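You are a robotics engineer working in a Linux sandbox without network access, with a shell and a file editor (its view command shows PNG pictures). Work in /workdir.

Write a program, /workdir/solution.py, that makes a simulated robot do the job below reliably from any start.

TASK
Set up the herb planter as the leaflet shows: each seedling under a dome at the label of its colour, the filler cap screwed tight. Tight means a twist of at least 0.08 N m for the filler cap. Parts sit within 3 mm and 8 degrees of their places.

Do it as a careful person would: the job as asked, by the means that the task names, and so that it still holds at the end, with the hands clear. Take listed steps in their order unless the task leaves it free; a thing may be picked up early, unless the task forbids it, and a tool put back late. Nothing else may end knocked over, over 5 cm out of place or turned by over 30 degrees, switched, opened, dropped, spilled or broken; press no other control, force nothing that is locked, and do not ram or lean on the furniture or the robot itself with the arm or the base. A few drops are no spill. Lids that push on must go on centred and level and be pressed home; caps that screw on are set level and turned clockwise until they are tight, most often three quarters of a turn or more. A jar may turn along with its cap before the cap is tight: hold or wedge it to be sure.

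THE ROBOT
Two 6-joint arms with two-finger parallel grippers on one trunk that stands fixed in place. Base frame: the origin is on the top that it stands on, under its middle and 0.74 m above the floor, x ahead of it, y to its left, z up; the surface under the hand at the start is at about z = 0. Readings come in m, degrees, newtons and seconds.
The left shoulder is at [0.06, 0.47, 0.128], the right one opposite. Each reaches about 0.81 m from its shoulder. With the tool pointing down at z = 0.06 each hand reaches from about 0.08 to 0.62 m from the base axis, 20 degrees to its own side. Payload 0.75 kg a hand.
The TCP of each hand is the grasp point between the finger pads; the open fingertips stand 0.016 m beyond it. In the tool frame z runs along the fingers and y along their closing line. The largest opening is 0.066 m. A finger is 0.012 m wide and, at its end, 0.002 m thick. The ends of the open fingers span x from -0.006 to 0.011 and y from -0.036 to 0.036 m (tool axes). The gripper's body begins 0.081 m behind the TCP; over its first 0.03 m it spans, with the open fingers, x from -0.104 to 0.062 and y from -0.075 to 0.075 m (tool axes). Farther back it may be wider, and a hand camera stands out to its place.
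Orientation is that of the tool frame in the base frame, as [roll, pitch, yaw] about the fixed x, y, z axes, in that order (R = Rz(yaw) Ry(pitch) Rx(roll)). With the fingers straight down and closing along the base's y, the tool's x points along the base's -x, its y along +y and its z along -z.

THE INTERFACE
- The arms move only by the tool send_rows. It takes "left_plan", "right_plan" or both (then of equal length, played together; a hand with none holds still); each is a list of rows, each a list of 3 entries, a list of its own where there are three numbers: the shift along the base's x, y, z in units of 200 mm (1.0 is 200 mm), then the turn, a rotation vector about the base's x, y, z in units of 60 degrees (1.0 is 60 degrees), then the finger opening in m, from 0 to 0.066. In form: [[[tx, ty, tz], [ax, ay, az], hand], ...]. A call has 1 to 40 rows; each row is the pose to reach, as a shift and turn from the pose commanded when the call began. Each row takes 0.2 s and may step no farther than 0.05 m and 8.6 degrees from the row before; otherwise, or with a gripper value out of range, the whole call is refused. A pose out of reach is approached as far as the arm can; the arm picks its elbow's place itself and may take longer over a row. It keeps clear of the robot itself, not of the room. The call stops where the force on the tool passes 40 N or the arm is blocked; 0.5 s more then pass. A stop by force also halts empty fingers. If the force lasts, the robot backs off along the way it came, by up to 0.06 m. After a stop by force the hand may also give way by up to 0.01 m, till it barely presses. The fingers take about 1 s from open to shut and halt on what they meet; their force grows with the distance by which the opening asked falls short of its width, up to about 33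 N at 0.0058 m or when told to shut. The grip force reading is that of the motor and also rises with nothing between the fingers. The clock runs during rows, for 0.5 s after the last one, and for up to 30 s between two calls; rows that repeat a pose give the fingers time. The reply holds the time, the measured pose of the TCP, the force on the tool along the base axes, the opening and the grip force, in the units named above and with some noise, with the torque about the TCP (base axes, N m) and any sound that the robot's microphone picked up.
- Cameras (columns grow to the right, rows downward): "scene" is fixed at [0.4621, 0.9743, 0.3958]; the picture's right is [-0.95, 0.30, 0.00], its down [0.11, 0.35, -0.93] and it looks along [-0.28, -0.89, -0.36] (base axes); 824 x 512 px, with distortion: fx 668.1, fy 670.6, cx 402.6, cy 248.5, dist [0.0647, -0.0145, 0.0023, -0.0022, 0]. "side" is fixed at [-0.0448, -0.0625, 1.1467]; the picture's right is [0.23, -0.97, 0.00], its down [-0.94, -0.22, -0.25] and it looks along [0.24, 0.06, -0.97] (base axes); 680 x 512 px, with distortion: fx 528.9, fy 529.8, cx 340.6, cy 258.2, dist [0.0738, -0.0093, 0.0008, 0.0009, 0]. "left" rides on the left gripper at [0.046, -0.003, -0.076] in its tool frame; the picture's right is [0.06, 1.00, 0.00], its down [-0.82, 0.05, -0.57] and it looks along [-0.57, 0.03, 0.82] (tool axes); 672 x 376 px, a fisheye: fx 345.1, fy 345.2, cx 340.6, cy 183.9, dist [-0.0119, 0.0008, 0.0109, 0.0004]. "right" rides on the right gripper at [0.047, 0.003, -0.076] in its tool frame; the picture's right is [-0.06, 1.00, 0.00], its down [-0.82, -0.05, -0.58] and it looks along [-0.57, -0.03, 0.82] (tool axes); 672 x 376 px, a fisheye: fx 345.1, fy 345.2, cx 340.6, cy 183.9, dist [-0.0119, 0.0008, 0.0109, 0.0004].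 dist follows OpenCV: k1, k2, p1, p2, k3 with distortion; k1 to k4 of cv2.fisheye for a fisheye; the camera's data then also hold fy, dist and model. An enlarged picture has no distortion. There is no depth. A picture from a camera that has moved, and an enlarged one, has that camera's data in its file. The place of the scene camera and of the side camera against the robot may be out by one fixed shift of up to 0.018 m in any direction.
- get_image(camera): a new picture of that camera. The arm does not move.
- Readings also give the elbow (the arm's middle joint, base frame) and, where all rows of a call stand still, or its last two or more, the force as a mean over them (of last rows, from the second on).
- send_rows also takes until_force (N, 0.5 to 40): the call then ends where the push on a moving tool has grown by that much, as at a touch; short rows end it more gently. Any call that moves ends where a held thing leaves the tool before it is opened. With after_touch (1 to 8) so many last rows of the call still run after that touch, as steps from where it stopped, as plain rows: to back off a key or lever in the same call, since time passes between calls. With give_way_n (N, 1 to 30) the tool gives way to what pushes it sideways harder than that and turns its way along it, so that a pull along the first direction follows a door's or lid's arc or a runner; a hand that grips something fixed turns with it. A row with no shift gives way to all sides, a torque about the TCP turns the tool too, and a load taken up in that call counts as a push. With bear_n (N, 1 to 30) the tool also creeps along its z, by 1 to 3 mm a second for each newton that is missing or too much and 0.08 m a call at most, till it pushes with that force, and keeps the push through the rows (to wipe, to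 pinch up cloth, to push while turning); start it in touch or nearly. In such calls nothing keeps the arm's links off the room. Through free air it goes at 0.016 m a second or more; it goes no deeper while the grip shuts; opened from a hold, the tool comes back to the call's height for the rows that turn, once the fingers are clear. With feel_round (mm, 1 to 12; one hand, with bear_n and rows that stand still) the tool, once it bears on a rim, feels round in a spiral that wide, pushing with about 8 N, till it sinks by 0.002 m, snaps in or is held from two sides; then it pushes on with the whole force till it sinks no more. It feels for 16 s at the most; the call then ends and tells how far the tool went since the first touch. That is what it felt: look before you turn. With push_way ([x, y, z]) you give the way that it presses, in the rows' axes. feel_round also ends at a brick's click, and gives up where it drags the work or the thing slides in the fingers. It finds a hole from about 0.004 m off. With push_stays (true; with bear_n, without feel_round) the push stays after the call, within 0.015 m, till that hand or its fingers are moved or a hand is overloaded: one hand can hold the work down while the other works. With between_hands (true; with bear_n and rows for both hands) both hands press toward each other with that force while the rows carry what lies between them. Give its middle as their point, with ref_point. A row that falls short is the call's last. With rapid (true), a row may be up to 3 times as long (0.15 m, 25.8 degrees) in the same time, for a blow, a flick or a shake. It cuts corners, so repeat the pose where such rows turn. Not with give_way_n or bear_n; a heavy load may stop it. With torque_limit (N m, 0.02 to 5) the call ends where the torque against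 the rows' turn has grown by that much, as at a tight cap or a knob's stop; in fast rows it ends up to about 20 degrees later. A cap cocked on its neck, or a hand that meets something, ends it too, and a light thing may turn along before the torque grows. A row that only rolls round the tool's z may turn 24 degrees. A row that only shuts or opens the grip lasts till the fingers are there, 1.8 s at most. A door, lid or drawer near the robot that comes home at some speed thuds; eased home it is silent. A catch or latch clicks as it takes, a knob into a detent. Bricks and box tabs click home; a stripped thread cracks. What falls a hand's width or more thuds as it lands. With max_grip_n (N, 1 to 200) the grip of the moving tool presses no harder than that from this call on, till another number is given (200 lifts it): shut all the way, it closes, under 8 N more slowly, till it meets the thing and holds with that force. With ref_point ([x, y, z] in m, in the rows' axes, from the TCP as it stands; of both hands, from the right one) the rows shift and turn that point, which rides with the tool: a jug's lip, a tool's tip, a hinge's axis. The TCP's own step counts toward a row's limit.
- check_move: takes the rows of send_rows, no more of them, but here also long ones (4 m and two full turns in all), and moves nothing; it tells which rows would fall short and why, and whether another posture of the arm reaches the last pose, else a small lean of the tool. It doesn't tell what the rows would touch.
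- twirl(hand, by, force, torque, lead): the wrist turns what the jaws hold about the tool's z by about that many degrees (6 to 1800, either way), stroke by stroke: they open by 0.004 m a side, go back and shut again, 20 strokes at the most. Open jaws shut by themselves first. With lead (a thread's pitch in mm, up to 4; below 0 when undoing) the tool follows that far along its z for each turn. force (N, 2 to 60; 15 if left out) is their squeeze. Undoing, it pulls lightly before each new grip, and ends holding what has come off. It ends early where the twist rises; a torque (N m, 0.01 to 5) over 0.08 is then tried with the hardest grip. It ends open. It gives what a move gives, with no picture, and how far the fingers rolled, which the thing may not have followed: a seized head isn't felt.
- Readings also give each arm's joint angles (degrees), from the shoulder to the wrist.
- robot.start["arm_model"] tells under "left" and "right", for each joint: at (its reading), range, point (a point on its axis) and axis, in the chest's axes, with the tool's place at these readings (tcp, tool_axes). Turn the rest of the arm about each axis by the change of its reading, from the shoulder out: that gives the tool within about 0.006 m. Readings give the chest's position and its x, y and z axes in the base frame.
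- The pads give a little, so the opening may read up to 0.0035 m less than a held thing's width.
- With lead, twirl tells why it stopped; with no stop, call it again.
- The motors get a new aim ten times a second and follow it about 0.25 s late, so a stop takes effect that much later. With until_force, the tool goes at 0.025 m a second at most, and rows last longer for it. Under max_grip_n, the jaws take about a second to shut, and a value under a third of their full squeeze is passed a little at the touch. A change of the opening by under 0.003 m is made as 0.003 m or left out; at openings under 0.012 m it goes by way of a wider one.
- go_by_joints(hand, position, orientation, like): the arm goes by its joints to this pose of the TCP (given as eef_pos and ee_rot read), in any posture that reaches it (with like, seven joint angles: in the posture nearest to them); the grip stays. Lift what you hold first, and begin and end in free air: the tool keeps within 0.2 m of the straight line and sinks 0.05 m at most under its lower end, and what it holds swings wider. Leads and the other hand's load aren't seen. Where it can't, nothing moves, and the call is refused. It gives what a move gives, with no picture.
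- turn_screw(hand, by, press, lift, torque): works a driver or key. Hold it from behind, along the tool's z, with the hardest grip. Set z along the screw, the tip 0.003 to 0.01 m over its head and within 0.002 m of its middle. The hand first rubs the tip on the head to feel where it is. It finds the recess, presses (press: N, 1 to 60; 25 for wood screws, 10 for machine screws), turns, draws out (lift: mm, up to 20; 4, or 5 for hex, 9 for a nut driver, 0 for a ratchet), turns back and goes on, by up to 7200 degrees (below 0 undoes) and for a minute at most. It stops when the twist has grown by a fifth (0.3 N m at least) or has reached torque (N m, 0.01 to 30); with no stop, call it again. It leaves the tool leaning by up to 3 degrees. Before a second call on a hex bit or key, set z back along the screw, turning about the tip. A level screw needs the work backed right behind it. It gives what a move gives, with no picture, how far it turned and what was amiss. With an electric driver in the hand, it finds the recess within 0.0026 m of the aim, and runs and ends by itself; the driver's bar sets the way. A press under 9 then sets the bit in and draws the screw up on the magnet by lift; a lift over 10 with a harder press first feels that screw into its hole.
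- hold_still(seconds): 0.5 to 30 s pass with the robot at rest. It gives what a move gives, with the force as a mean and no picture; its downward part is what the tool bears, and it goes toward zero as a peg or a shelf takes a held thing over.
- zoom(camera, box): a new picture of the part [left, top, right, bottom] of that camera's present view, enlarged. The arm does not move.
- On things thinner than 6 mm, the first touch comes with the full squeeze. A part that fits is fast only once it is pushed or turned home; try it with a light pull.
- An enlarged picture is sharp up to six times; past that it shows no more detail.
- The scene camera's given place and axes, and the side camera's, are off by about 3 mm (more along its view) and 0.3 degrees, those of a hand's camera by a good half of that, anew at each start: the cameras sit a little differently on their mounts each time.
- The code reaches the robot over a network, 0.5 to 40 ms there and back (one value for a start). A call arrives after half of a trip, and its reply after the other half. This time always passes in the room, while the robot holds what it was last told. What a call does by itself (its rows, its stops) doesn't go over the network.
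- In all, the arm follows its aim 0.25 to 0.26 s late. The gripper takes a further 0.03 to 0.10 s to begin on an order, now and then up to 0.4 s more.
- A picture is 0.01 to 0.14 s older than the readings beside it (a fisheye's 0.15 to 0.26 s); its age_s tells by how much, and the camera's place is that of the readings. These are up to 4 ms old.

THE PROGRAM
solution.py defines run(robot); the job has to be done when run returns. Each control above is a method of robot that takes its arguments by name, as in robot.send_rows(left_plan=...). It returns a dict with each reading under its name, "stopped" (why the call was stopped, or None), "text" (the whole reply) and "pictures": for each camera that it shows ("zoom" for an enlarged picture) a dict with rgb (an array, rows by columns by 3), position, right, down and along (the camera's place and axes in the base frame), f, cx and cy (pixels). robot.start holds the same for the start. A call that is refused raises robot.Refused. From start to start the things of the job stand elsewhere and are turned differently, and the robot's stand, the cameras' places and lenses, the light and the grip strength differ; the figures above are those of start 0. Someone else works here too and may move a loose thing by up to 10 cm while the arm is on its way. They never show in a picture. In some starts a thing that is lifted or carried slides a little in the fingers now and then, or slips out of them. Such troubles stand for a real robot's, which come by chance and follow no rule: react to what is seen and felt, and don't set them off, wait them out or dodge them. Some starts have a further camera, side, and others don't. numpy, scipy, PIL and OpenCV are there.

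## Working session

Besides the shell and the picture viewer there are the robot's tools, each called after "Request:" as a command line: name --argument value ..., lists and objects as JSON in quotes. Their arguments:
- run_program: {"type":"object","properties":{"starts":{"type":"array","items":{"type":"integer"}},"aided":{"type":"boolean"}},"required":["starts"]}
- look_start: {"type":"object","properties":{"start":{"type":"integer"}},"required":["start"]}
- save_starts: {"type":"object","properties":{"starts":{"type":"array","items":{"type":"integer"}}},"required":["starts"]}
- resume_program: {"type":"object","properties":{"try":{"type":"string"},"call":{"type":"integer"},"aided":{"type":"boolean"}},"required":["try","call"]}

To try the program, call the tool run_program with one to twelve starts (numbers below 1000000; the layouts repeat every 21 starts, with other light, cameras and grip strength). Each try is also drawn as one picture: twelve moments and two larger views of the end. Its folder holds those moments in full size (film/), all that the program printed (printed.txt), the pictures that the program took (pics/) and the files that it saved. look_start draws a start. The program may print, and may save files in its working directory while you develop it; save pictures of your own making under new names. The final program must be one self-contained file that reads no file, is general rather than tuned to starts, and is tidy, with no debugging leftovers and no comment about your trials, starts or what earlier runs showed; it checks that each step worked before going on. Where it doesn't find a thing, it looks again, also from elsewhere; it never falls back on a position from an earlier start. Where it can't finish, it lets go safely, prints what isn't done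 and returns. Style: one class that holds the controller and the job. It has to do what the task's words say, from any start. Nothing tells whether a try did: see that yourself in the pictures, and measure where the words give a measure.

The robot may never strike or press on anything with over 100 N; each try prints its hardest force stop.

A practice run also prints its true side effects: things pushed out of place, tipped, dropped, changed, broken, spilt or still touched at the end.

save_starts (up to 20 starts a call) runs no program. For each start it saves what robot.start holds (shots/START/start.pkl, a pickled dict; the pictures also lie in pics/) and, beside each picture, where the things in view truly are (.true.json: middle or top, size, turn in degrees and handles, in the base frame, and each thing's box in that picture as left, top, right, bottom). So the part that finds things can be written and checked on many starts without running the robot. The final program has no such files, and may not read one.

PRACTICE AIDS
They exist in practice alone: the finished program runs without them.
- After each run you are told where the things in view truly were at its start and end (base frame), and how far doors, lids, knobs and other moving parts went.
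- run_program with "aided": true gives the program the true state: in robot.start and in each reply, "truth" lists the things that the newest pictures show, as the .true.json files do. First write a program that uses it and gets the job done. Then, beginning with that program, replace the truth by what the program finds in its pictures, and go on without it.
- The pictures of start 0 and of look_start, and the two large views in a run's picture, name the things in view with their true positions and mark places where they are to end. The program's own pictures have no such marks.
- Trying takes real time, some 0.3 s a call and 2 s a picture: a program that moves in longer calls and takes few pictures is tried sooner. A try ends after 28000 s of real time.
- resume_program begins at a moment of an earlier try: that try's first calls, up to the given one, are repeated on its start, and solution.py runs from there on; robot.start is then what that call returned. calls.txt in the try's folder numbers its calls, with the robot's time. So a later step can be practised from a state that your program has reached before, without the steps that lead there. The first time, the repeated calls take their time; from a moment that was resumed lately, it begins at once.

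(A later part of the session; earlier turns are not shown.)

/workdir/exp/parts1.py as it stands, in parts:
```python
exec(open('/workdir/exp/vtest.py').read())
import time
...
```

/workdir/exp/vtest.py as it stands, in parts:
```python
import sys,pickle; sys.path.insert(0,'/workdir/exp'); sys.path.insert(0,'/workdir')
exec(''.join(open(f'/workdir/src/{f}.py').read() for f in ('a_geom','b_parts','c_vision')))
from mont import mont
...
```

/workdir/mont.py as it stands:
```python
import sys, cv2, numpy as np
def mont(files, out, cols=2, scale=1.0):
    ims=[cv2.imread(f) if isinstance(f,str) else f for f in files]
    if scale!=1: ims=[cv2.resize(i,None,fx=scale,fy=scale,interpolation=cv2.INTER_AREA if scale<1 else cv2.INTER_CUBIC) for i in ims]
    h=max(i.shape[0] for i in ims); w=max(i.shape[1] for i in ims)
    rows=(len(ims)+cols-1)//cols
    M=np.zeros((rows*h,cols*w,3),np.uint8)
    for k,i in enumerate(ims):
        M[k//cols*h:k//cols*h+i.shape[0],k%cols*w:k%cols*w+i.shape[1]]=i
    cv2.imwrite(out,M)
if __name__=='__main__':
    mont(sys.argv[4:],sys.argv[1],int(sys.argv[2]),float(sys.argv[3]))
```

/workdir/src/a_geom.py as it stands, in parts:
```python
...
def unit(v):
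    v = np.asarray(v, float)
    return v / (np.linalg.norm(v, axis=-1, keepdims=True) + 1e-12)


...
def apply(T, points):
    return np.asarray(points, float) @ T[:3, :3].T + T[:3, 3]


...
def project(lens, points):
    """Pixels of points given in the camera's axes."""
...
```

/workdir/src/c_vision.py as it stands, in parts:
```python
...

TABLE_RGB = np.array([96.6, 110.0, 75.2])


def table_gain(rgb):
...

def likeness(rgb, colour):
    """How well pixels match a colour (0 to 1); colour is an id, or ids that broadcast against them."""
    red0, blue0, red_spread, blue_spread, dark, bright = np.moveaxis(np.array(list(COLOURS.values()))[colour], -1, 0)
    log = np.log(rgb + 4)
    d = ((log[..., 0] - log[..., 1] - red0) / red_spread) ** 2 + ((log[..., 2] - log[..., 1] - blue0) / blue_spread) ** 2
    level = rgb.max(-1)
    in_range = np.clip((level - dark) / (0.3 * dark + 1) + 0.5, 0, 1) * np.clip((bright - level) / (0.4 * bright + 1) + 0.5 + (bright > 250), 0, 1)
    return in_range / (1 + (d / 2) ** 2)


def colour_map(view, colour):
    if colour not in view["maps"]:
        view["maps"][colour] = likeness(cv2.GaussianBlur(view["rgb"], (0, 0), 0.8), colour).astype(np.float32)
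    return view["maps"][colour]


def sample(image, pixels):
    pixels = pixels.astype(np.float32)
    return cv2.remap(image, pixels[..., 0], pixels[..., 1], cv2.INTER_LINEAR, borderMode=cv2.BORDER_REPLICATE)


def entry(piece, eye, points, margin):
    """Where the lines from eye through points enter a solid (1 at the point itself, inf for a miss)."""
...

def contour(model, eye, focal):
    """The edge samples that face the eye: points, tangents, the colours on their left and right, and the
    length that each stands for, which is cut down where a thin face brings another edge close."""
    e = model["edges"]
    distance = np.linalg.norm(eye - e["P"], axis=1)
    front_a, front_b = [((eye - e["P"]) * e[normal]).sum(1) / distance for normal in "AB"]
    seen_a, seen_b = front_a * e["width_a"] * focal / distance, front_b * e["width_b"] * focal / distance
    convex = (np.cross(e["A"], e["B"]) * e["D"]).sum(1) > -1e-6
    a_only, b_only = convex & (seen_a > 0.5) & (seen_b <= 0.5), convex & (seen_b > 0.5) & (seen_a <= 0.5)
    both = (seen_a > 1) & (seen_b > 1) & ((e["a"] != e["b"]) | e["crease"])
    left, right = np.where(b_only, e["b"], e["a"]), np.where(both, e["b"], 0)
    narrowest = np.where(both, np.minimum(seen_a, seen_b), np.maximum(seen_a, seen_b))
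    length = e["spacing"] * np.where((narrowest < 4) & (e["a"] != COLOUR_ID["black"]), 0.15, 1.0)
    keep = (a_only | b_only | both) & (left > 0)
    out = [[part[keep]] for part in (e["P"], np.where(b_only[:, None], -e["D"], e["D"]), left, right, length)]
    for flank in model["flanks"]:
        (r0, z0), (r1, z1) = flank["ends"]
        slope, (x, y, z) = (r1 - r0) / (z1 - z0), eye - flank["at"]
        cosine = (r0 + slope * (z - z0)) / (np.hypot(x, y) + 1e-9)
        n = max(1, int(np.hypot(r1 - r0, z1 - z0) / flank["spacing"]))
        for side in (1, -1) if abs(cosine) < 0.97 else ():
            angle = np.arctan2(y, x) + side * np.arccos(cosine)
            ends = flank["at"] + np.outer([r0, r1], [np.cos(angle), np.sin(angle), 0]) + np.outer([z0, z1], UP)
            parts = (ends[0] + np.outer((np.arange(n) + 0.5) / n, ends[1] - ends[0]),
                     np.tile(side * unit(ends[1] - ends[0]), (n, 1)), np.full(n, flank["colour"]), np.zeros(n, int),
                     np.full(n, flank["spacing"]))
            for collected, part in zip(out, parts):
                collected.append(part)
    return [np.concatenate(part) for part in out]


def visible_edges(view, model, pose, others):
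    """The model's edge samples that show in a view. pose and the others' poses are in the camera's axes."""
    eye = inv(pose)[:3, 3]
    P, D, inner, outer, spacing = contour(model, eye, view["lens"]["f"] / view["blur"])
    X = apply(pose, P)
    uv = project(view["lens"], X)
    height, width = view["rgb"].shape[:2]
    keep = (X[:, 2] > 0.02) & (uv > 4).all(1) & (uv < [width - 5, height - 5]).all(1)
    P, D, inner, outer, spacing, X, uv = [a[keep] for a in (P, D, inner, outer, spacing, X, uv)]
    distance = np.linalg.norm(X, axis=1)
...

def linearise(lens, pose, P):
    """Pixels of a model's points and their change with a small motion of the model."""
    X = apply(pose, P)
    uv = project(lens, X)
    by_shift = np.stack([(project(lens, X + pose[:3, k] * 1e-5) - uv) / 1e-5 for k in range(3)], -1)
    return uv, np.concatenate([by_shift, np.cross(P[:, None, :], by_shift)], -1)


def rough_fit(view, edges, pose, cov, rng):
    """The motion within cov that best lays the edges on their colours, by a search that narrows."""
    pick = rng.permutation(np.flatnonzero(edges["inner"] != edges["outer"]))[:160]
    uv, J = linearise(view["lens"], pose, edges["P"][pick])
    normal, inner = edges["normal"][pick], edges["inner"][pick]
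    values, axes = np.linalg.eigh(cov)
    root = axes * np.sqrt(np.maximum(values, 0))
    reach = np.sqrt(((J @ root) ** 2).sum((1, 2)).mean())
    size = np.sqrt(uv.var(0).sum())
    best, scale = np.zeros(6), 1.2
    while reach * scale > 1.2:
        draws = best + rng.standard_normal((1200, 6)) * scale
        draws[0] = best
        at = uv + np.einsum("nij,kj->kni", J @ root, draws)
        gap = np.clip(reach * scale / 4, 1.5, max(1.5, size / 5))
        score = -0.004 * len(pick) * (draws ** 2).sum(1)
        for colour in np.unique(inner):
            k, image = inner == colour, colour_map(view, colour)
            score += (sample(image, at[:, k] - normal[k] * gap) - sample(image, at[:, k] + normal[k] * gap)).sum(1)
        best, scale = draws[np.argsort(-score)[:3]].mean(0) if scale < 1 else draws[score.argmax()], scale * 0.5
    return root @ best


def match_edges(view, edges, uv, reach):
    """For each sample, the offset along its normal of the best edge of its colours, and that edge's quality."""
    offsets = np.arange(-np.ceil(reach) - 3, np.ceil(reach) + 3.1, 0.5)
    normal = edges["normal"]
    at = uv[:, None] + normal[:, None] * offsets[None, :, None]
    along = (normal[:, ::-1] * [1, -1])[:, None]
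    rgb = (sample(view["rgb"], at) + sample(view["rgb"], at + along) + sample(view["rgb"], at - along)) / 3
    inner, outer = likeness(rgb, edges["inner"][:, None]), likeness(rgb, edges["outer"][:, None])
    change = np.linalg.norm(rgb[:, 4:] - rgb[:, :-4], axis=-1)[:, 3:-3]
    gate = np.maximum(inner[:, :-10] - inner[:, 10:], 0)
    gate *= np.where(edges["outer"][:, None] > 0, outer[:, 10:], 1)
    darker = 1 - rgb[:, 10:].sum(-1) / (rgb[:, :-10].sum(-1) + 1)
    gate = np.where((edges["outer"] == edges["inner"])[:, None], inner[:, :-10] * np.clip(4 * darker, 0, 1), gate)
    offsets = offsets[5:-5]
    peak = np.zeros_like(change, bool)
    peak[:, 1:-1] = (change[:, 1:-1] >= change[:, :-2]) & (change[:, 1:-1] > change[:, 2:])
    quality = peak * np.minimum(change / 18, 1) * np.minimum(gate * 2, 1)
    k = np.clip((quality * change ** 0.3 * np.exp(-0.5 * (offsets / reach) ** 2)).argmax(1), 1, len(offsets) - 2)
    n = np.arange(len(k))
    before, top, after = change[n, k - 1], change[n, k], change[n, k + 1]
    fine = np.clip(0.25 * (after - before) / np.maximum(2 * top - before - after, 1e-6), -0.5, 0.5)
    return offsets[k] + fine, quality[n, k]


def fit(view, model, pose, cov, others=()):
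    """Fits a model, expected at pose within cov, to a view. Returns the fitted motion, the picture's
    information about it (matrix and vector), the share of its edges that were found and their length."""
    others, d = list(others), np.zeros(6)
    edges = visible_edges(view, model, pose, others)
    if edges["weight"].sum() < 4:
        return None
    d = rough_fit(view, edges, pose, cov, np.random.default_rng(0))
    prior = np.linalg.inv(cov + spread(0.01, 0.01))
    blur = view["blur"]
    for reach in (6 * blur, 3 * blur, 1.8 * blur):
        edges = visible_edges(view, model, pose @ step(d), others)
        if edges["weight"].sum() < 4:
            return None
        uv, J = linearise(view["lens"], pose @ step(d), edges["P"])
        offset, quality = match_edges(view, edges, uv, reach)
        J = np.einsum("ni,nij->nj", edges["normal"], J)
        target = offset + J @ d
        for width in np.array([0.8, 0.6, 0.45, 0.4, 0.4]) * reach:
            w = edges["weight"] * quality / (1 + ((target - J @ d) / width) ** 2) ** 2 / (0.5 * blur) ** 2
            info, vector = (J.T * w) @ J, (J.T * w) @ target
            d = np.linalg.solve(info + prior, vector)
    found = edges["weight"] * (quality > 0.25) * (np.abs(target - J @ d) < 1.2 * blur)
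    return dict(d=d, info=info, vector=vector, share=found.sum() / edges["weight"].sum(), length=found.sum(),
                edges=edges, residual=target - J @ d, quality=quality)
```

View /workdir/tmp/a.png

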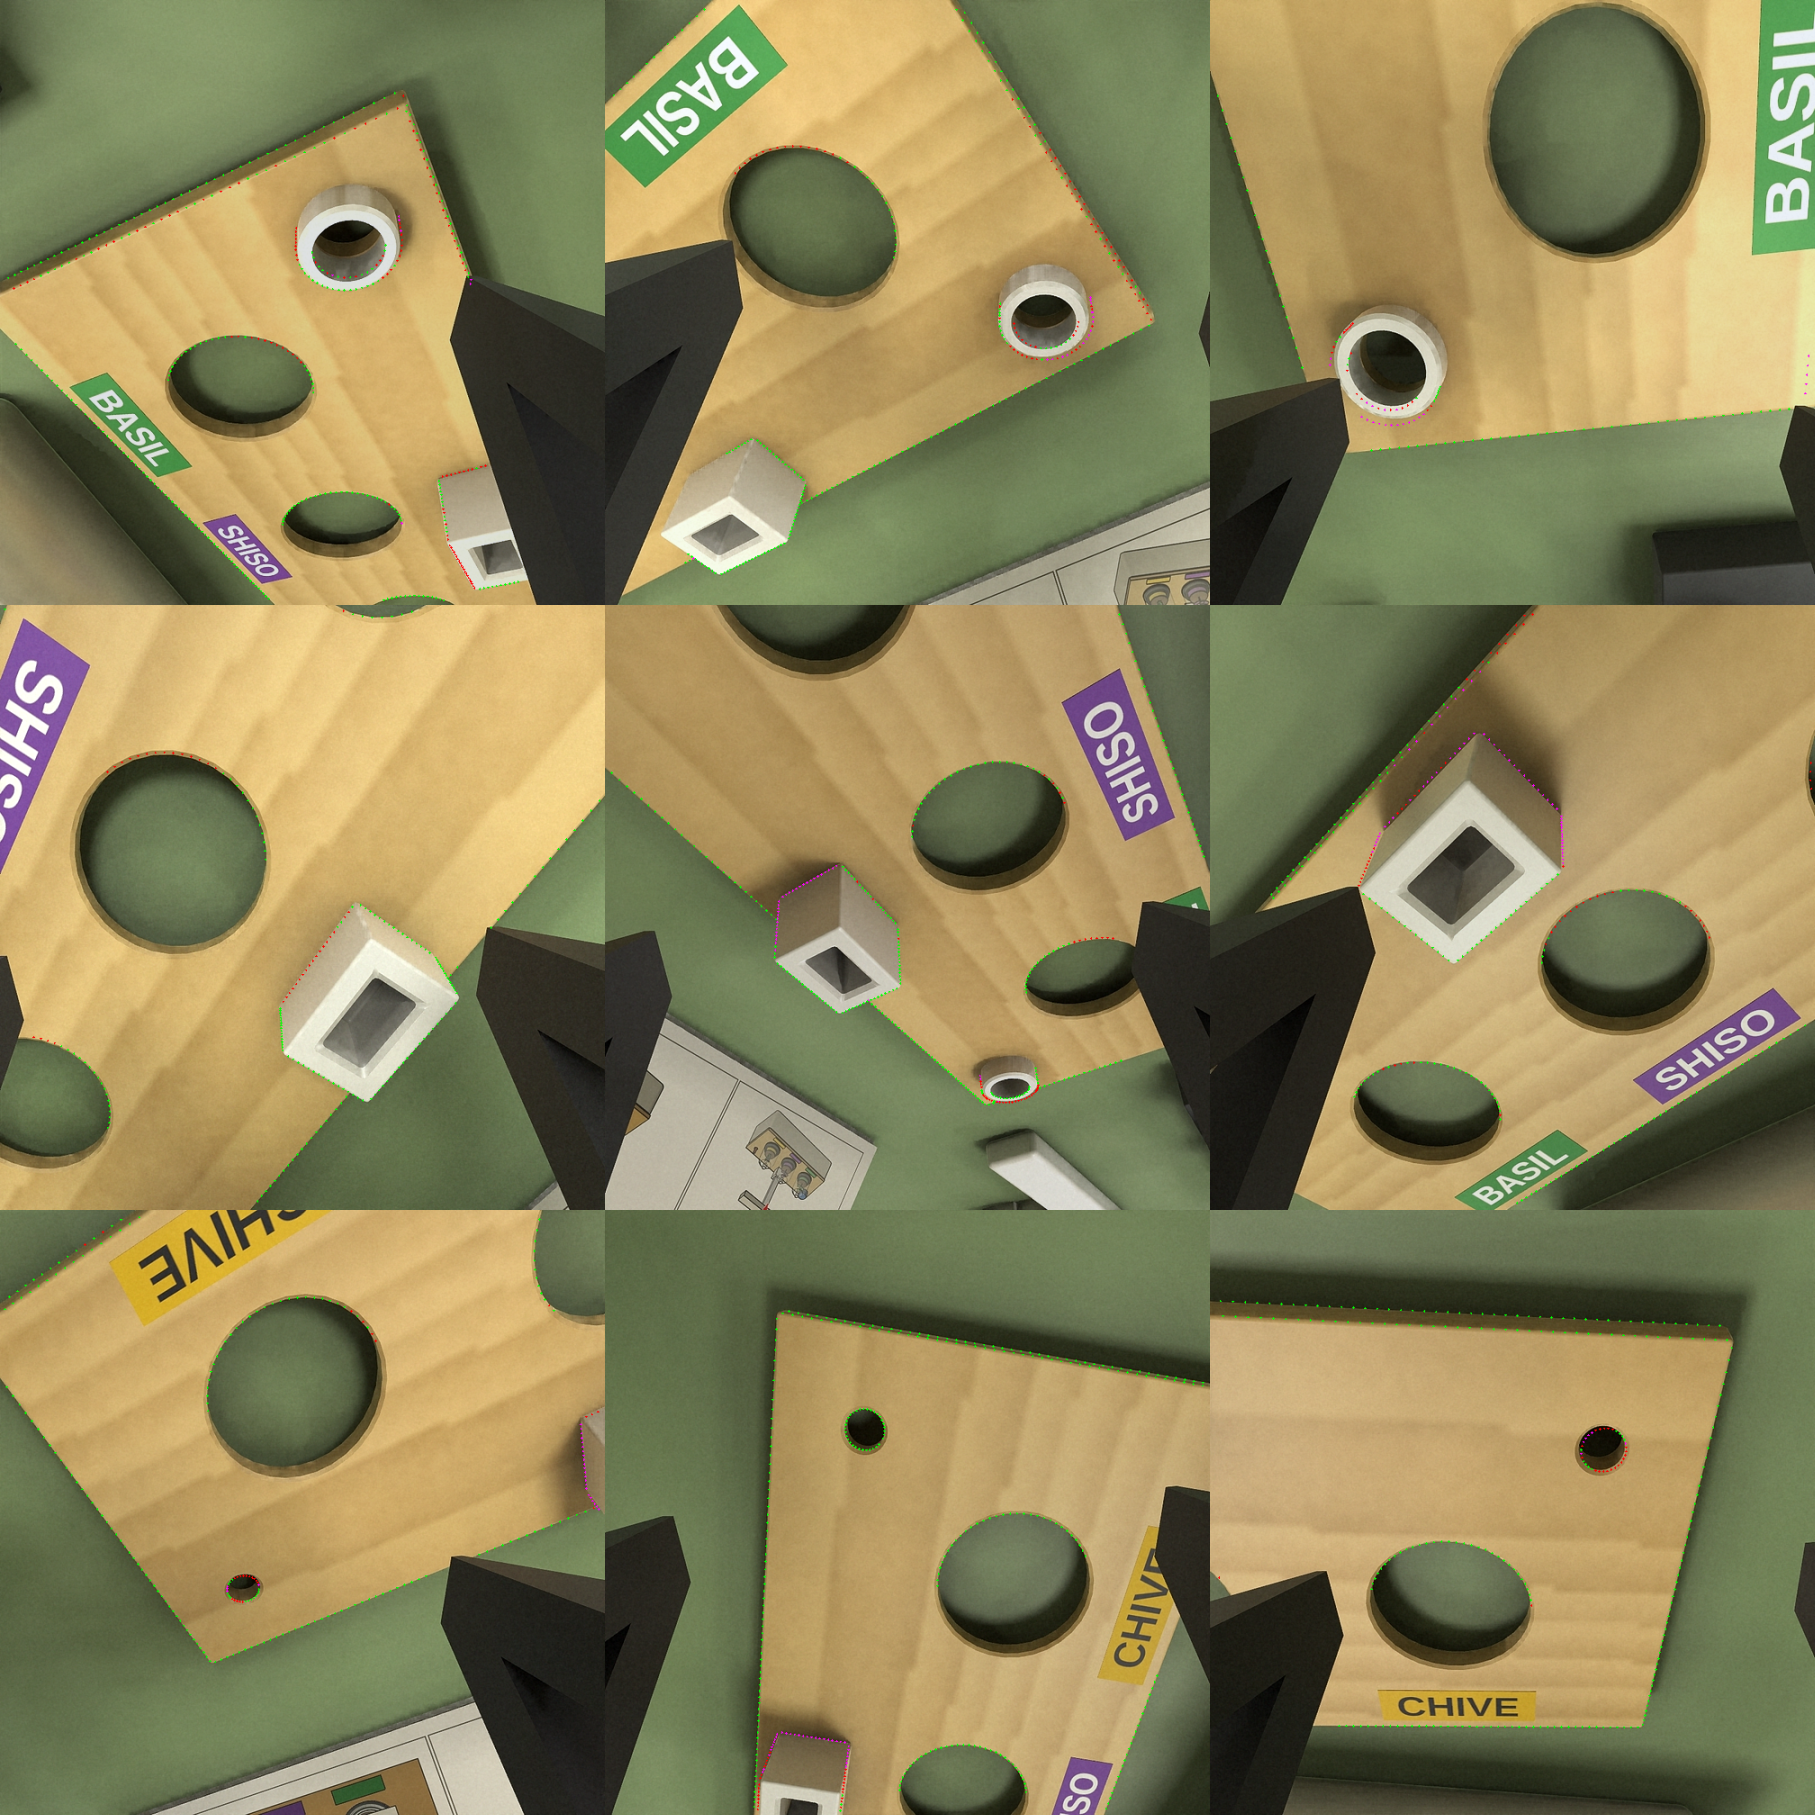

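```bash
cd /workdir && cat > src/b_parts.py <<'E'
# ------------------------------------------------------------------ the parts' shapes (mm)

# Colour as log red/green and log blue/green (mean, mean, spread, spread), then its range of brightness.
COLOURS = {
    "none": (9, 9, 1, 1, 0, 0),
    "mirror": (0, 0, 9, 9, 0, 255),
    "table": (-0.13, -0.38, 0.06, 0.11, 20, 255),
    "white": (0.04, -0.12, 0.07, 0.11, 70, 255),
    "wood": (0.24, -0.62, 0.11, 0.2, 30, 255),
    "black": (0.0, -0.06, 0.07, 0.11, 0, 105),
    "blue": (-0.8, 0.55, 0.55, 0.3, 20, 255),
    "red": (1.25, -0.2, 0.5, 0.35, 25, 255),
    "cork": (0.35, -0.45, 0.16, 0.2, 40, 255),
    "soil": (0.33, -0.25, 0.16, 0.18, 12, 135),
    "green": (-0.85, -0.7, 0.36, 0.35, 22, 255),
    "purple": (0.42, 0.5, 0.28, 0.33, 18, 255),
    "yellow": (0.22, -1.6, 0.16, 0.55, 30, 255),
    "glass": (-0.15, -0.2, 0.08, 0.08, 35, 255),
}
COLOUR_ID = {name: k for k, name in enumerate(COLOURS)}
HERBS = ("green", "purple", "yellow")
HOLES = ((-85, -12), (0, -12), (85, -12))
STEM_HOLE, NECK, SOCKET = (V("stem_x", 124.5), V("stem_y", 39)), (V("neck_x", -127), V("neck_y", 42)), (0, V("socket_y", 45))


def solid(points, colour, hides_own=True):
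    """A convex piece, as planes; it hides what lies behind it and is an obstacle."""
    points = np.asarray(points, float) * MM
    planes = np.unique(ConvexHull(points).equations.round(6), axis=0)
    middle = (points.min(0) + points.max(0)) / 2
    return dict(planes=planes, colour=colour, hides_own=hides_own, middle=middle, points=points,
                radius=np.linalg.norm(points - middle, axis=1).max())


def block(x, y, z, colour, hides_own=True):
    return solid([(a, b, c) for a in x for b in y for c in z], colour, hides_own)


def drum(profile, colour, at=(0, 0), hides_own=True):
    turn = np.arange(16) * np.pi / 8
    return solid([(at[0] + r * np.cos(a), at[1] + r * np.sin(a), z) for r, z in profile for a in turn],
                 colour, hides_own)


def edge(points, tangent, face_a, face_b, spacing, rounding=0.0, crease=False):
    """Samples of an edge between two faces, each given as (normal, colour, width). The tangent runs with
    face a on its left. A crease shows by shading alone, face a being the brighter."""
    n = len(points)
    return dict(P=np.asarray(points, float) * MM, D=np.broadcast_to(unit(tangent), (n, 3)),
                A=np.broadcast_to(unit(face_a[0]), (n, 3)), B=np.broadcast_to(unit(face_b[0]), (n, 3)),
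                a=np.full(n, COLOUR_ID[face_a[1]]), b=np.full(n, COLOUR_ID[face_b[1]]),
                width_a=np.full(n, face_a[2] * MM), width_b=np.full(n, face_b[2] * MM),
                spacing=np.full(n, spacing * MM), rounding=np.full(n, rounding * MM), crease=np.full(n, crease))


def line(start, end, face_a, face_b, spacing=1.5, rounding=0.0, crease=False):
    start, end = np.array(start, float), np.array(end, float)
    length, tangent, trim = np.linalg.norm(end - start), unit(end - start), 1.0 + rounding
    along = np.linspace(trim, length - trim, max(2, int((length - 2 * trim) / spacing + 1.37)))
    return edge(start + along[:, None] * tangent, tangent, face_a, face_b, spacing, rounding, crease)


def sides(x, y):
    """Start, end and outward normal of a rectangle's sides, anticlockwise."""
    corners = np.array([(x[0], y[0], 0), (x[1], y[0], 0), (x[1], y[1], 0), (x[0], y[1], 0)], float)
    return [(p, q, unit(np.cross(q - p, UP))) for p, q in zip(corners, np.roll(corners, -1, 0))]


def box_edges(x, y, z, colour, crease=False, **options):
    edges, height = [], z[1] - z[0]
    for p, q, out in sides(x, y):
        top, bottom = UP * z[1], UP * z[0]
        edges += [line(p + top, q + top, (UP, colour, 50), (out, colour, height), crease=crease, **options),
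                  line(p + bottom, q + bottom, (out, colour, height), (-UP, colour, 50), **options),
                  line(p + bottom, p + top, (np.cross(out, UP), colour, 50), (out, colour, 50), **options)]
    return edges


def mouth_edges(x, y, z, colour, **options):
    """The edges of a rectangular opening in a top face."""
    return [line(q + UP * z, p + UP * z, (UP, colour, 50), (-out, colour, 50), crease=True, **options)
            for p, q, out in sides(x, y)]


def lathe(profile, at=(0, 0), spacing=1.5, skip=(), creases=()):
    """Edges and flanks of a turned shape. Its profile (r, z, colour of the stretch that follows, and any
    rounding) runs up the outside and down the inside; skip and creases are indices of its points."""
    at = np.array([at[0], at[1], 0.0])
    stretch = [np.subtract(q[:2], p[:2]) for p, q in zip(profile, profile[1:])]
    edges, flanks = [], []
    for k, (r, z, colour, *rounding) in enumerate(profile[:-1]):
        r1, z1 = profile[k + 1][:2]
        if z1 > z + 1 and colour != "none":
            flanks.append(dict(at=at * MM, ends=np.array([[r, z], [r1, z1]]) * MM, colour=COLOUR_ID[colour],
                               spacing=spacing * MM))
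        if k == 0 or k in skip:
            continue
        turn = np.linspace(0, 2 * np.pi, int(2 * np.pi * r / spacing), endpoint=False)
        out = np.stack([np.cos(turn), np.sin(turn), 0 * turn], 1)
        after, before = [(out * stretch[j][1] - UP * stretch[j][0], profile[j][2], np.linalg.norm(stretch[j]))
                         for j in (k, k - 1)]
        way, faces = (1, (after, before)) if stretch[k][1] > -1 else (-1, (before, after))
        edges.append(edge(at + out * r + UP * z, way * np.cross(UP, out), *faces, spacing, sum(rounding), k in creases))
    return edges, flanks


def shape(solids, edges=(), turned=()):
    edges = list(edges) + [e for ring, _ in turned for e in ring]
    points = np.vstack([s["points"] for s in solids])
    middle = (points.min(0) + points.max(0)) / 2
    return dict(solids=solids, flanks=[f for _, flanks in turned for f in flanks], middle=middle, points=points,
                radius=np.linalg.norm(points - middle, axis=1).max(),
                edges={key: np.concatenate([e[key] for e in edges]) for key in edges[0]} if edges else None)


def tank_shape():
    X, Y = V("tank_x", 150), V("tank_y", 65)
    solids = [block((-X, X), y, (0, 70), "white") for y in ((-Y, -61), (61, Y))]
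    solids += [block(x, (-Y, Y), (0, 70), "white") for x in ((-X, -146), (146, X))]
    solids += [block((-150, 150), (-65, 65), (0, 4), "white"), drum([(16, 4), (16, 34)], "white", STEM_HOLE)]
    return shape(solids, box_edges((-X, X), (-Y, Y), (0, 70), "white", spacing=3.0, rounding=V("tank_round", 4)))


def deck_shape(labels=()):
    X, Y, sx, sy, z0 = V("deck_x", 150), V("deck_y", 65), V("socket_hx", 17), V("socket_hy", 13), V("deck_z0", 6)
    board, socket = ((-X, X), (-Y, Y), (z0, 14)), ((-sx, sx), (SOCKET[1] - sy, SOCKET[1] + sy), (14, V("socket_z", 42)))
    R, r, H = V("neck_r", 13), V("neck_in", 9), V("neck_z", 24)
    solids = [block(*board, "wood", hides_own=False), block(*socket, "white"), drum([(R, 14), (R, H)], "white", NECK)]
    edges = box_edges(*board, "wood", crease=True, spacing=2.5, rounding=V("deck_round", 1.2))
    edges += box_edges(*socket, "white", rounding=V("socket_round", 1.0))
    mx, my = V("mouth_x", 10.5), V("mouth_y", 6.5)
    edges += mouth_edges((-mx, mx), (SOCKET[1] - my, SOCKET[1] + my), V("mouth_z", 40.5), "white")
    for (x, _), herb in zip(HOLES, labels):
        w, z = V("label_x", 26), V("label_z", 14.2)
        edges += [line(p + z * UP, q + z * UP, (UP, herb, 15), (UP, "wood", 15), spacing=2.0)
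                  for p, q, _ in sides((x - w, x + w), (V("label_y0", -61), V("label_y1", -46)))]
    hole = V("hole_r", 23.3)
    turned = [lathe([(40, 14, "wood"), (hole, 14, "wood", V("hole_round", 1.3)), (hole, z0, "wood"), (40, z0, "none")], (x * V("hole_x", 85) / 85, V("hole_y", -12)), 2.0)
              for x, y in HOLES]
    turned.append(lathe([(20, 14, "wood"), (V("stem_r", 5.5), 14, "wood", 1.0), (5.5, 6, "none")], STEM_HOLE, 1.0, creases=(1,)))
    turned.append(lathe([(R, 14, "white"), (R, H, "white", V("neck_round", 1.3)), (r, H, "white"), (r, 14, "none")], NECK, 1.0,
                        creases=(2,)))
    return shape(solids, edges, turned)


def float_shape():
    R, h, r, H = V("cork_r", 12), V("cork_z", 18), V("rod_r", 4), V("rod_z", 84)
    return shape([drum([(R, 0), (R, h)], "cork"), drum([(r, h), (r, H), (2, 89)], "red")], [],
                 [lathe([(0, 0, "cork"), (R, 0, "cork", 1.0), (R, h, "cork", V("cork_round", 1.0)), (r, h, "red"), (r, H, "red"),
                         (V("tip_r", 2), 89, "red"), (0, 89, "none")], spacing=1.0, skip=(4,))])


def cap_shape():
    R, H = V("cap_r", 16.8), V("cap_z", 16)
    return shape([drum([(R, 0), (R, H)], "blue")], [],
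                 [lathe([(0, 0, "blue"), (R, 0, "blue"), (R, H, "blue", V("cap_round", 1.2)), (0, H, "none")], spacing=1.0)])


def cup_shape():
    r0, r1, z1, z2, R, c, i, H = V("cup_r0", 17.3), V("cup_r1", 21.7), V("cup_z1", 35), V("cup_z2", 38), V("cup_R", 29), V("cup_c", 25.3), V("cup_i", 21), V("cup_H", 48)
    solids = [drum([(r0, 0), (r1, z1)], "black"), drum([(R, z1), (R, z2)], "black"), drum([(c, z2), (c, H)], "black")]
    profile = [(0, 0), (r0, 0), (r1, z1), (R, z1), (R, z2), (c, z2), (c, H, V("cup_round", 2.0)), (i, H), (i, 30)]
    return shape(solids, [], [lathe([(r, z, "black", *rounding) for r, z, *rounding in profile], creases=(7,))])


def seedling_shape(herb):
    r0, r1, z1, R, H = V("plug_r0", 14.5), V("plug_r1", 17.9), V("plug_z1", 38), V("plug_R", 19), V("plug_H", 52)
    solids = [drum([(r0, 0), (R, H)], "soil"), drum([(4, H), (15, 64), (15, 73), (6, 79)], "none")]
    profile = [(0, 0, "soil"), (r0, 0, "soil"), (r1, z1, herb), (R, H, "soil"), (0, H, "none")]
    return shape(solids, [], [lathe(profile, spacing=1.0)])


def dome_shape():
    R, r, z0, H = V("dome_R", 29), V("knob_r", 7), V("knob_z0", 57), V("knob_H", 69)
    glass = [(R, 0), (R, V("dome_z1", 40)), (V("dome_r2", 26.5), 49), (V("dome_r3", 20), 55), (r, z0)]
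    solids = [drum(glass, "glass", hides_own=False), drum([(r, z0), (r, H)], "white")]
    return shape(solids, [], [lathe([(0, 0, "glass")] + [(r, z, "glass") for r, z in glass]),
                              lathe([(0, z0, "white"), (r, z0, "white"), (r, H, "white", V("knob_round", 1.5)), (0, H, "none")],
                                    spacing=0.8)])


def post_shape():
    X, Y, c = V("post_x", 10), V("post_y", 6), V("post_c", 1.5)
    x, y = (-X, X), (-Y, Y)
    return shape([block(x, y, (0, 160), "mirror")], box_edges(x, y, (c, 160 - c), "mirror"))


def hood_shape():
    a, b, n = V("block_x", 17), V("block_y", 13), V("arm_x", 12)
    y0, y1, L = V("bar_y0", -72), V("bar_y1", -42), V("bar_x", 115)
    boxes = [(((-a, a), (-b, b), (0, V("block_z", 30))), V("block_round", 1.0)), (((-n, n), (y1, -b), (V("arm_z0", 0), V("arm_z1", 14))), V("arm_round", 1.5)),
             (((-L, L), (y0, y1), (V("bar_z0", 0), V("bar_z1", 14))), V("bar_round", 3.0))]
    return shape([block(*size, "white") for size, _ in boxes],
                 [e for size, rounding in boxes for e in box_edges(*size, "white", rounding=rounding)])


def holder_shape(size, colour):
    return shape([block(*size, colour)], box_edges(*size, colour, spacing=2.0, rounding=1.2))


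def finger_shape(side):
    """One finger, its inner tip edge in the plane y = 0 of the tool."""
    hull = [(x, side * y, z) for xs, ys, z in FINGER_SECTIONS for x in xs for y in ys]
    return shape([solid(hull, "black", hides_own=False)])


FINGER_SECTIONS = (((-4, 10), (0, 2), 16), ((-21, 24), (4, 23), -34), ((-22, 32), (5, 27), -46), ((-22, 32), (6, 27), -80))
SHAPES = {"tank": tank_shape(), "deck": deck_shape(), "float": float_shape(), "cap": cap_shape(), "cup": cup_shape(),
          "dome": dome_shape(), "post": post_shape(), "hood": hood_shape(),
          "stand": holder_shape(((-35, 35), (-35, 35), (0, 28)), "wood"),
          "tray": holder_shape(((-110, 110), (-25, 25), (0, 24)), "black"),
          **{herb: seedling_shape(herb) for herb in HERBS}}
FINGERS = [finger_shape(1), finger_shape(-1)]

E
python3 - <<'E'
import re
s=open('/workdir/src/c_vision.py').read()
a=s.index('def likeness'); b=s.index('def colour_map')
s=s[:a]+'''def likeness(rgb, colour):
    """How well pixels match a colour (0 to 1); colour is an id, or ids that broadcast against them."""
    red, blue, red_spread, blue_spread, dark, bright = np.moveaxis(COLOUR_TABLE[colour], -1, 0)
    log, level = np.log(rgb + 4), np.maximum(np.maximum(rgb[..., 0], rgb[..., 1]), rgb[..., 2])
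    grain = (2.5 / (level + 4)) ** 2
    d = ((log[..., 0] - log[..., 1] - red) ** 2 / (red_spread ** 2 + grain)
         + (log[..., 2] - log[..., 1] - blue) ** 2 / (blue_spread ** 2 + grain))
    not_darker = np.clip((level - dark) / (0.3 * dark + 1) + 0.5 + (dark == 0), 0, 1)
    not_brighter = np.clip((bright - level) / (0.4 * bright + 1) + 0.5 + 9 * (bright > 250), 0, 1)
    return not_darker * not_brighter / (1 + (d / 2) ** 2)


'''+s[b:]
s=s.replace('TABLE_RGB = np.array([96.6, 110.0, 75.2])','TABLE_RGB = np.array([96.6, 110.0, 75.2])\nCOLOUR_TABLE = np.array(list(COLOURS.values()), np.float32)\nMIRROR = COLOUR_ID["mirror"]')
a=s.index('def contour'); b=s.index('def linearise')
s=s[:a]+'''def contour(model, eye, focal):
    """The edge samples that face the eye: the sharp corner's points, the points that show, tangents, the colours
    on their left and right, and the length that each stands for (less where another edge is close)."""
    e = model["edges"]
    distance = np.linalg.norm(eye - e["P"], axis=1)
    seen_a, seen_b = [((eye - e["P"]) * e[normal]).sum(1) * e[width] * focal / distance ** 2
                      for normal, width in (("A", "width_a"), ("B", "width_b"))]
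    convex = (np.cross(e["A"], e["B"]) * e["D"]).sum(1) > -1e-6
    a_only, b_only = convex & (seen_a > 0.3) & (seen_b <= 0.3), convex & (seen_b > 0.3) & (seen_a <= 0.3)
    both = (seen_a > 1) & (seen_b > 1) & ((e["a"] != e["b"]) | e["crease"])
    left = np.where(b_only, e["b"], e["a"])
    keep = (a_only | b_only | both) & (left > 0)
    e = {key: values[keep] for key, values in e.items()}
    seen_a, seen_b, b_only, both, left = [values[keep] for values in (seen_a, seen_b, b_only, both, left)]
    narrowest = np.where(both, np.minimum(seen_a, seen_b), np.maximum(seen_a, seen_b))
    length = e["spacing"] * np.where((narrowest < 3) & (left != COLOUR_ID["black"]), 0.2, 1.0)
    length *= np.where(both & (e["rounding"] > 0), 0.4, 1.0)
    tangent = np.where(b_only[:, None], -e["D"], e["D"])
    bulge = np.where(both[:, None], unit(e["A"] + e["B"]), unit(np.cross(tangent, eye - e["P"])))
    corner = (e["A"] + e["B"]) / (1 + (e["A"] * e["B"]).sum(1, keepdims=True))
    out = [(e["P"], e["P"] + e["rounding"][:, None] * (bulge - corner), tangent, left,
            np.where(both | e["crease"] & (e["rounding"] == 0), e["b"], 0), length)]
    for flank in model["flanks"]:
        (r0, z0), (r1, z1) = flank["ends"]
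        slope, (x, y, z) = (r1 - r0) / (z1 - z0), eye - flank["at"]
        cosine = (r0 + slope * (z - z0)) / (np.hypot(x, y) + 1e-9)
        n = int(np.hypot(r1 - r0, z1 - z0) / flank["spacing"] + 0.63) + 1
        for side in (1, -1) if abs(cosine) < 0.97 else ():
            angle = np.arctan2(y, x) + side * np.arccos(cosine)
            ends = flank["at"] + np.outer([r0, r1], [np.cos(angle), np.sin(angle), 0]) + np.outer([z0, z1], UP)
            points = ends[0] + np.outer((np.arange(n) + 0.5) / n, ends[1] - ends[0])
            out.append((points, points, np.tile(side * unit(ends[1] - ends[0]), (n, 1)), np.full(n, flank["colour"]),
                        np.zeros(n, int), np.full(n, flank["spacing"])))
    return [np.concatenate(part) for part in zip(*out)]


def visible_edges(view, model, pose, others):
    """The model's edge samples that show in a view. pose and the others' poses are in the camera's axes."""
    eye, lens = inv(pose)[:3, 3], view["lens"]
    samples = contour(model, eye, lens["f"] / view["blur"])
    X = apply(pose, samples[1])
    uv = project(lens, X)
    keep = (X[:, 2] > 0.02) & (uv > 4).all(1) & (uv < np.array(view["rgb"].shape[1::-1]) - 5).all(1)
    corner, P, D, inner, outer, spacing, X, uv = [values[keep] for values in (*samples, X, uv)]
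    distance = np.linalg.norm(X, axis=1)
    beside = corner + unit(np.cross(D, eye - P)) * (distance * 2.0 / lens["f"])[:, None]
    keep = np.ones(len(P), bool)
    for piece in model["solids"]:
        if piece["hides_own"]:
            keep &= entry(piece, eye, corner, -0.5 * MM) > 1 - 2.5 * MM / distance
    behind, behind_colour = np.full(len(P), np.inf), np.zeros(len(P), int)
    for other, other_pose in [(model, pose)] + others:
        into = inv(other_pose) @ pose
        start, ends = apply(into, eye), apply(into, beside)
        sight = unit(ends - start)
        for piece in other["solids"]:
            to_piece = piece["middle"] - start
            miss = to_piece @ to_piece - np.maximum(sight @ to_piece, 0) ** 2
            near = np.flatnonzero(keep & (miss < (piece["radius"] + 3 * MM) ** 2))
            if not len(near) or (other is model and not piece["hides_own"]):
                continue
            t = entry(piece, start, ends[near], 0.0)
            closer = t < behind[near]
            behind[near[closer]], behind_colour[near[closer]] = t[closer], COLOUR_ID[piece["colour"]]
            if other_pose is not pose and piece["colour"] != "glass":
                keep[near] &= entry(piece, start, apply(into, P[near]), 1.0 * MM) > 1 - 4 * MM / distance[near]
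    keep &= (outer > 0) | (behind_colour != inner)
    along = (project(lens, apply(pose, P + D * 1e-4)) - uv) / 1e-4
    normal = unit(along)[:, ::-1] * [-1, 1]
    weight = np.minimum(np.linalg.norm(along, axis=1) * spacing / (4 * view["blur"]), 1.0)
    return dict(P=P[keep], normal=normal[keep], inner=inner[keep], outer=outer[keep], weight=weight[keep])


'''+s[b:]
a=s.index('def rough_fit'); b=s.index('def match_edges')
s=s[:a]+'''def outline_score(view, at, normal, inner, gap):
    """For each row of pixels in at, how well the edge samples there part their colours from the rest."""
    score = 0
    for colour in np.unique(inner):
        k = inner == colour
        image = view["rgb"] if colour == MIRROR else colour_map(view, colour)
        contrast = sample(image, at[:, k] - normal[k] * gap) - sample(image, at[:, k] + normal[k] * gap)
        score = score + (np.minimum(np.abs(contrast).sum(-1) / 40, 1) if colour == MIRROR else contrast).sum(1)
    return score


def rough_fit(view, edges, pose, cov):
    """The motion within cov that best lays the edges on their colours, by a search that narrows."""
    rng = np.random.default_rng(0)
    outline = np.flatnonzero(edges["inner"] != edges["outer"])
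    if len(outline) < 8:
        return np.zeros(6)
    pick = rng.choice(outline, 100, p=edges["weight"][outline] / edges["weight"][outline].sum())
    uv, J = linearise(view["lens"], pose, edges["P"][pick])
    values, axes = np.linalg.eigh(cov)
    root = axes * np.sqrt(np.maximum(values, 0))
    J = J @ root
    reach, size = np.sqrt((J ** 2).sum((1, 2)).mean()), np.sqrt(uv.var(0).sum())
    best, scale = np.zeros(6), 1.2
    while reach * scale > 1.5 * view["blur"]:
        draws = best + rng.standard_normal((int(np.clip(60 * reach * scale, 300, 1500)), 6)) * scale
        draws[0] = best
        at = uv + (draws @ J.reshape(-1, 6).T).reshape(len(draws), -1, 2)
        gap = np.clip(reach * scale / 4, 1.5, max(1.5, size / 5))
        score = outline_score(view, at, edges["normal"][pick], edges["inner"][pick], gap) - 0.5 * (draws ** 2).sum(1)
        best, scale = draws[score.argmax()], scale * 0.55
    return root @ best


'''+s[b:]
s=s.replace("rough_fit(view, edges, pose, cov, np.random.default_rng(0))","rough_fit(view, edges, pose, cov)")
s=s.replace('''    offsets = offsets[5:-5]''','''    gate = np.where((edges["inner"] == MIRROR)[:, None], 1.0, gate)
    offsets = offsets[5:-5]''')
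s=s.replace('''    rgb = (sample(view["rgb"], at) + sample(view["rgb"], at + along) + sample(view["rgb"], at - along)) / 3''','''    rgb = (sample(view["rgb"], at) + sample(view["rgb"], at + along) + sample(view["rgb"], at - along)) / 3''')
open('/workdir/src/c_vision.py','w').write(s)
s=open('/workdir/exp/vtest.py').read()
s=s.replace("exec(''.join","""import json,os
PAR=json.load(open('/workdir/exp/par.json')) if os.path.exists('/workdir/exp/par.json') else {}
def V(k,d): return PAR.setdefault(k,d)
exec(''.join""")
open('/workdir/exp/vtest.py','w').write(s)
E
python3 exp/parts1.py runs/007_start16 tank,hood 0.9
```

```text
tank right 0.80 147 0.30s | 0.51 49 [ 1.31 -1.85 -1.55] [-0.37 -0.49  0.03] camz 6.0 767.8
tank right 1.00 105 0.24s | 0.97 71 [-0.33  0.32  0.03] [ 0.05  0.01 -0.01] camz -2.8 774.5
tank right 0.82 106 0.21s | 0.53 63 [-2.56  1.26 -2.14] [ 0.26  0.13  0.18] camz -0.9 772.9
hood left 0.59 59 0.27s | 0.66 116 [-5.04 -0.33  5.63] [ 0.45  1.00  0.33] camz -5.3 791.2
hood left 0.72 101 0.24s | 0.72 172 [-3.68  0.18  0.64] [ 0.02  0.11  0.12] camz -10.1 783.4
hood left 0.77 89 0.27s | 0.67 131 [ 0.45  0.68 -0.56] [-0.26 -0.10  0.12] camz 18.7 796.7
```

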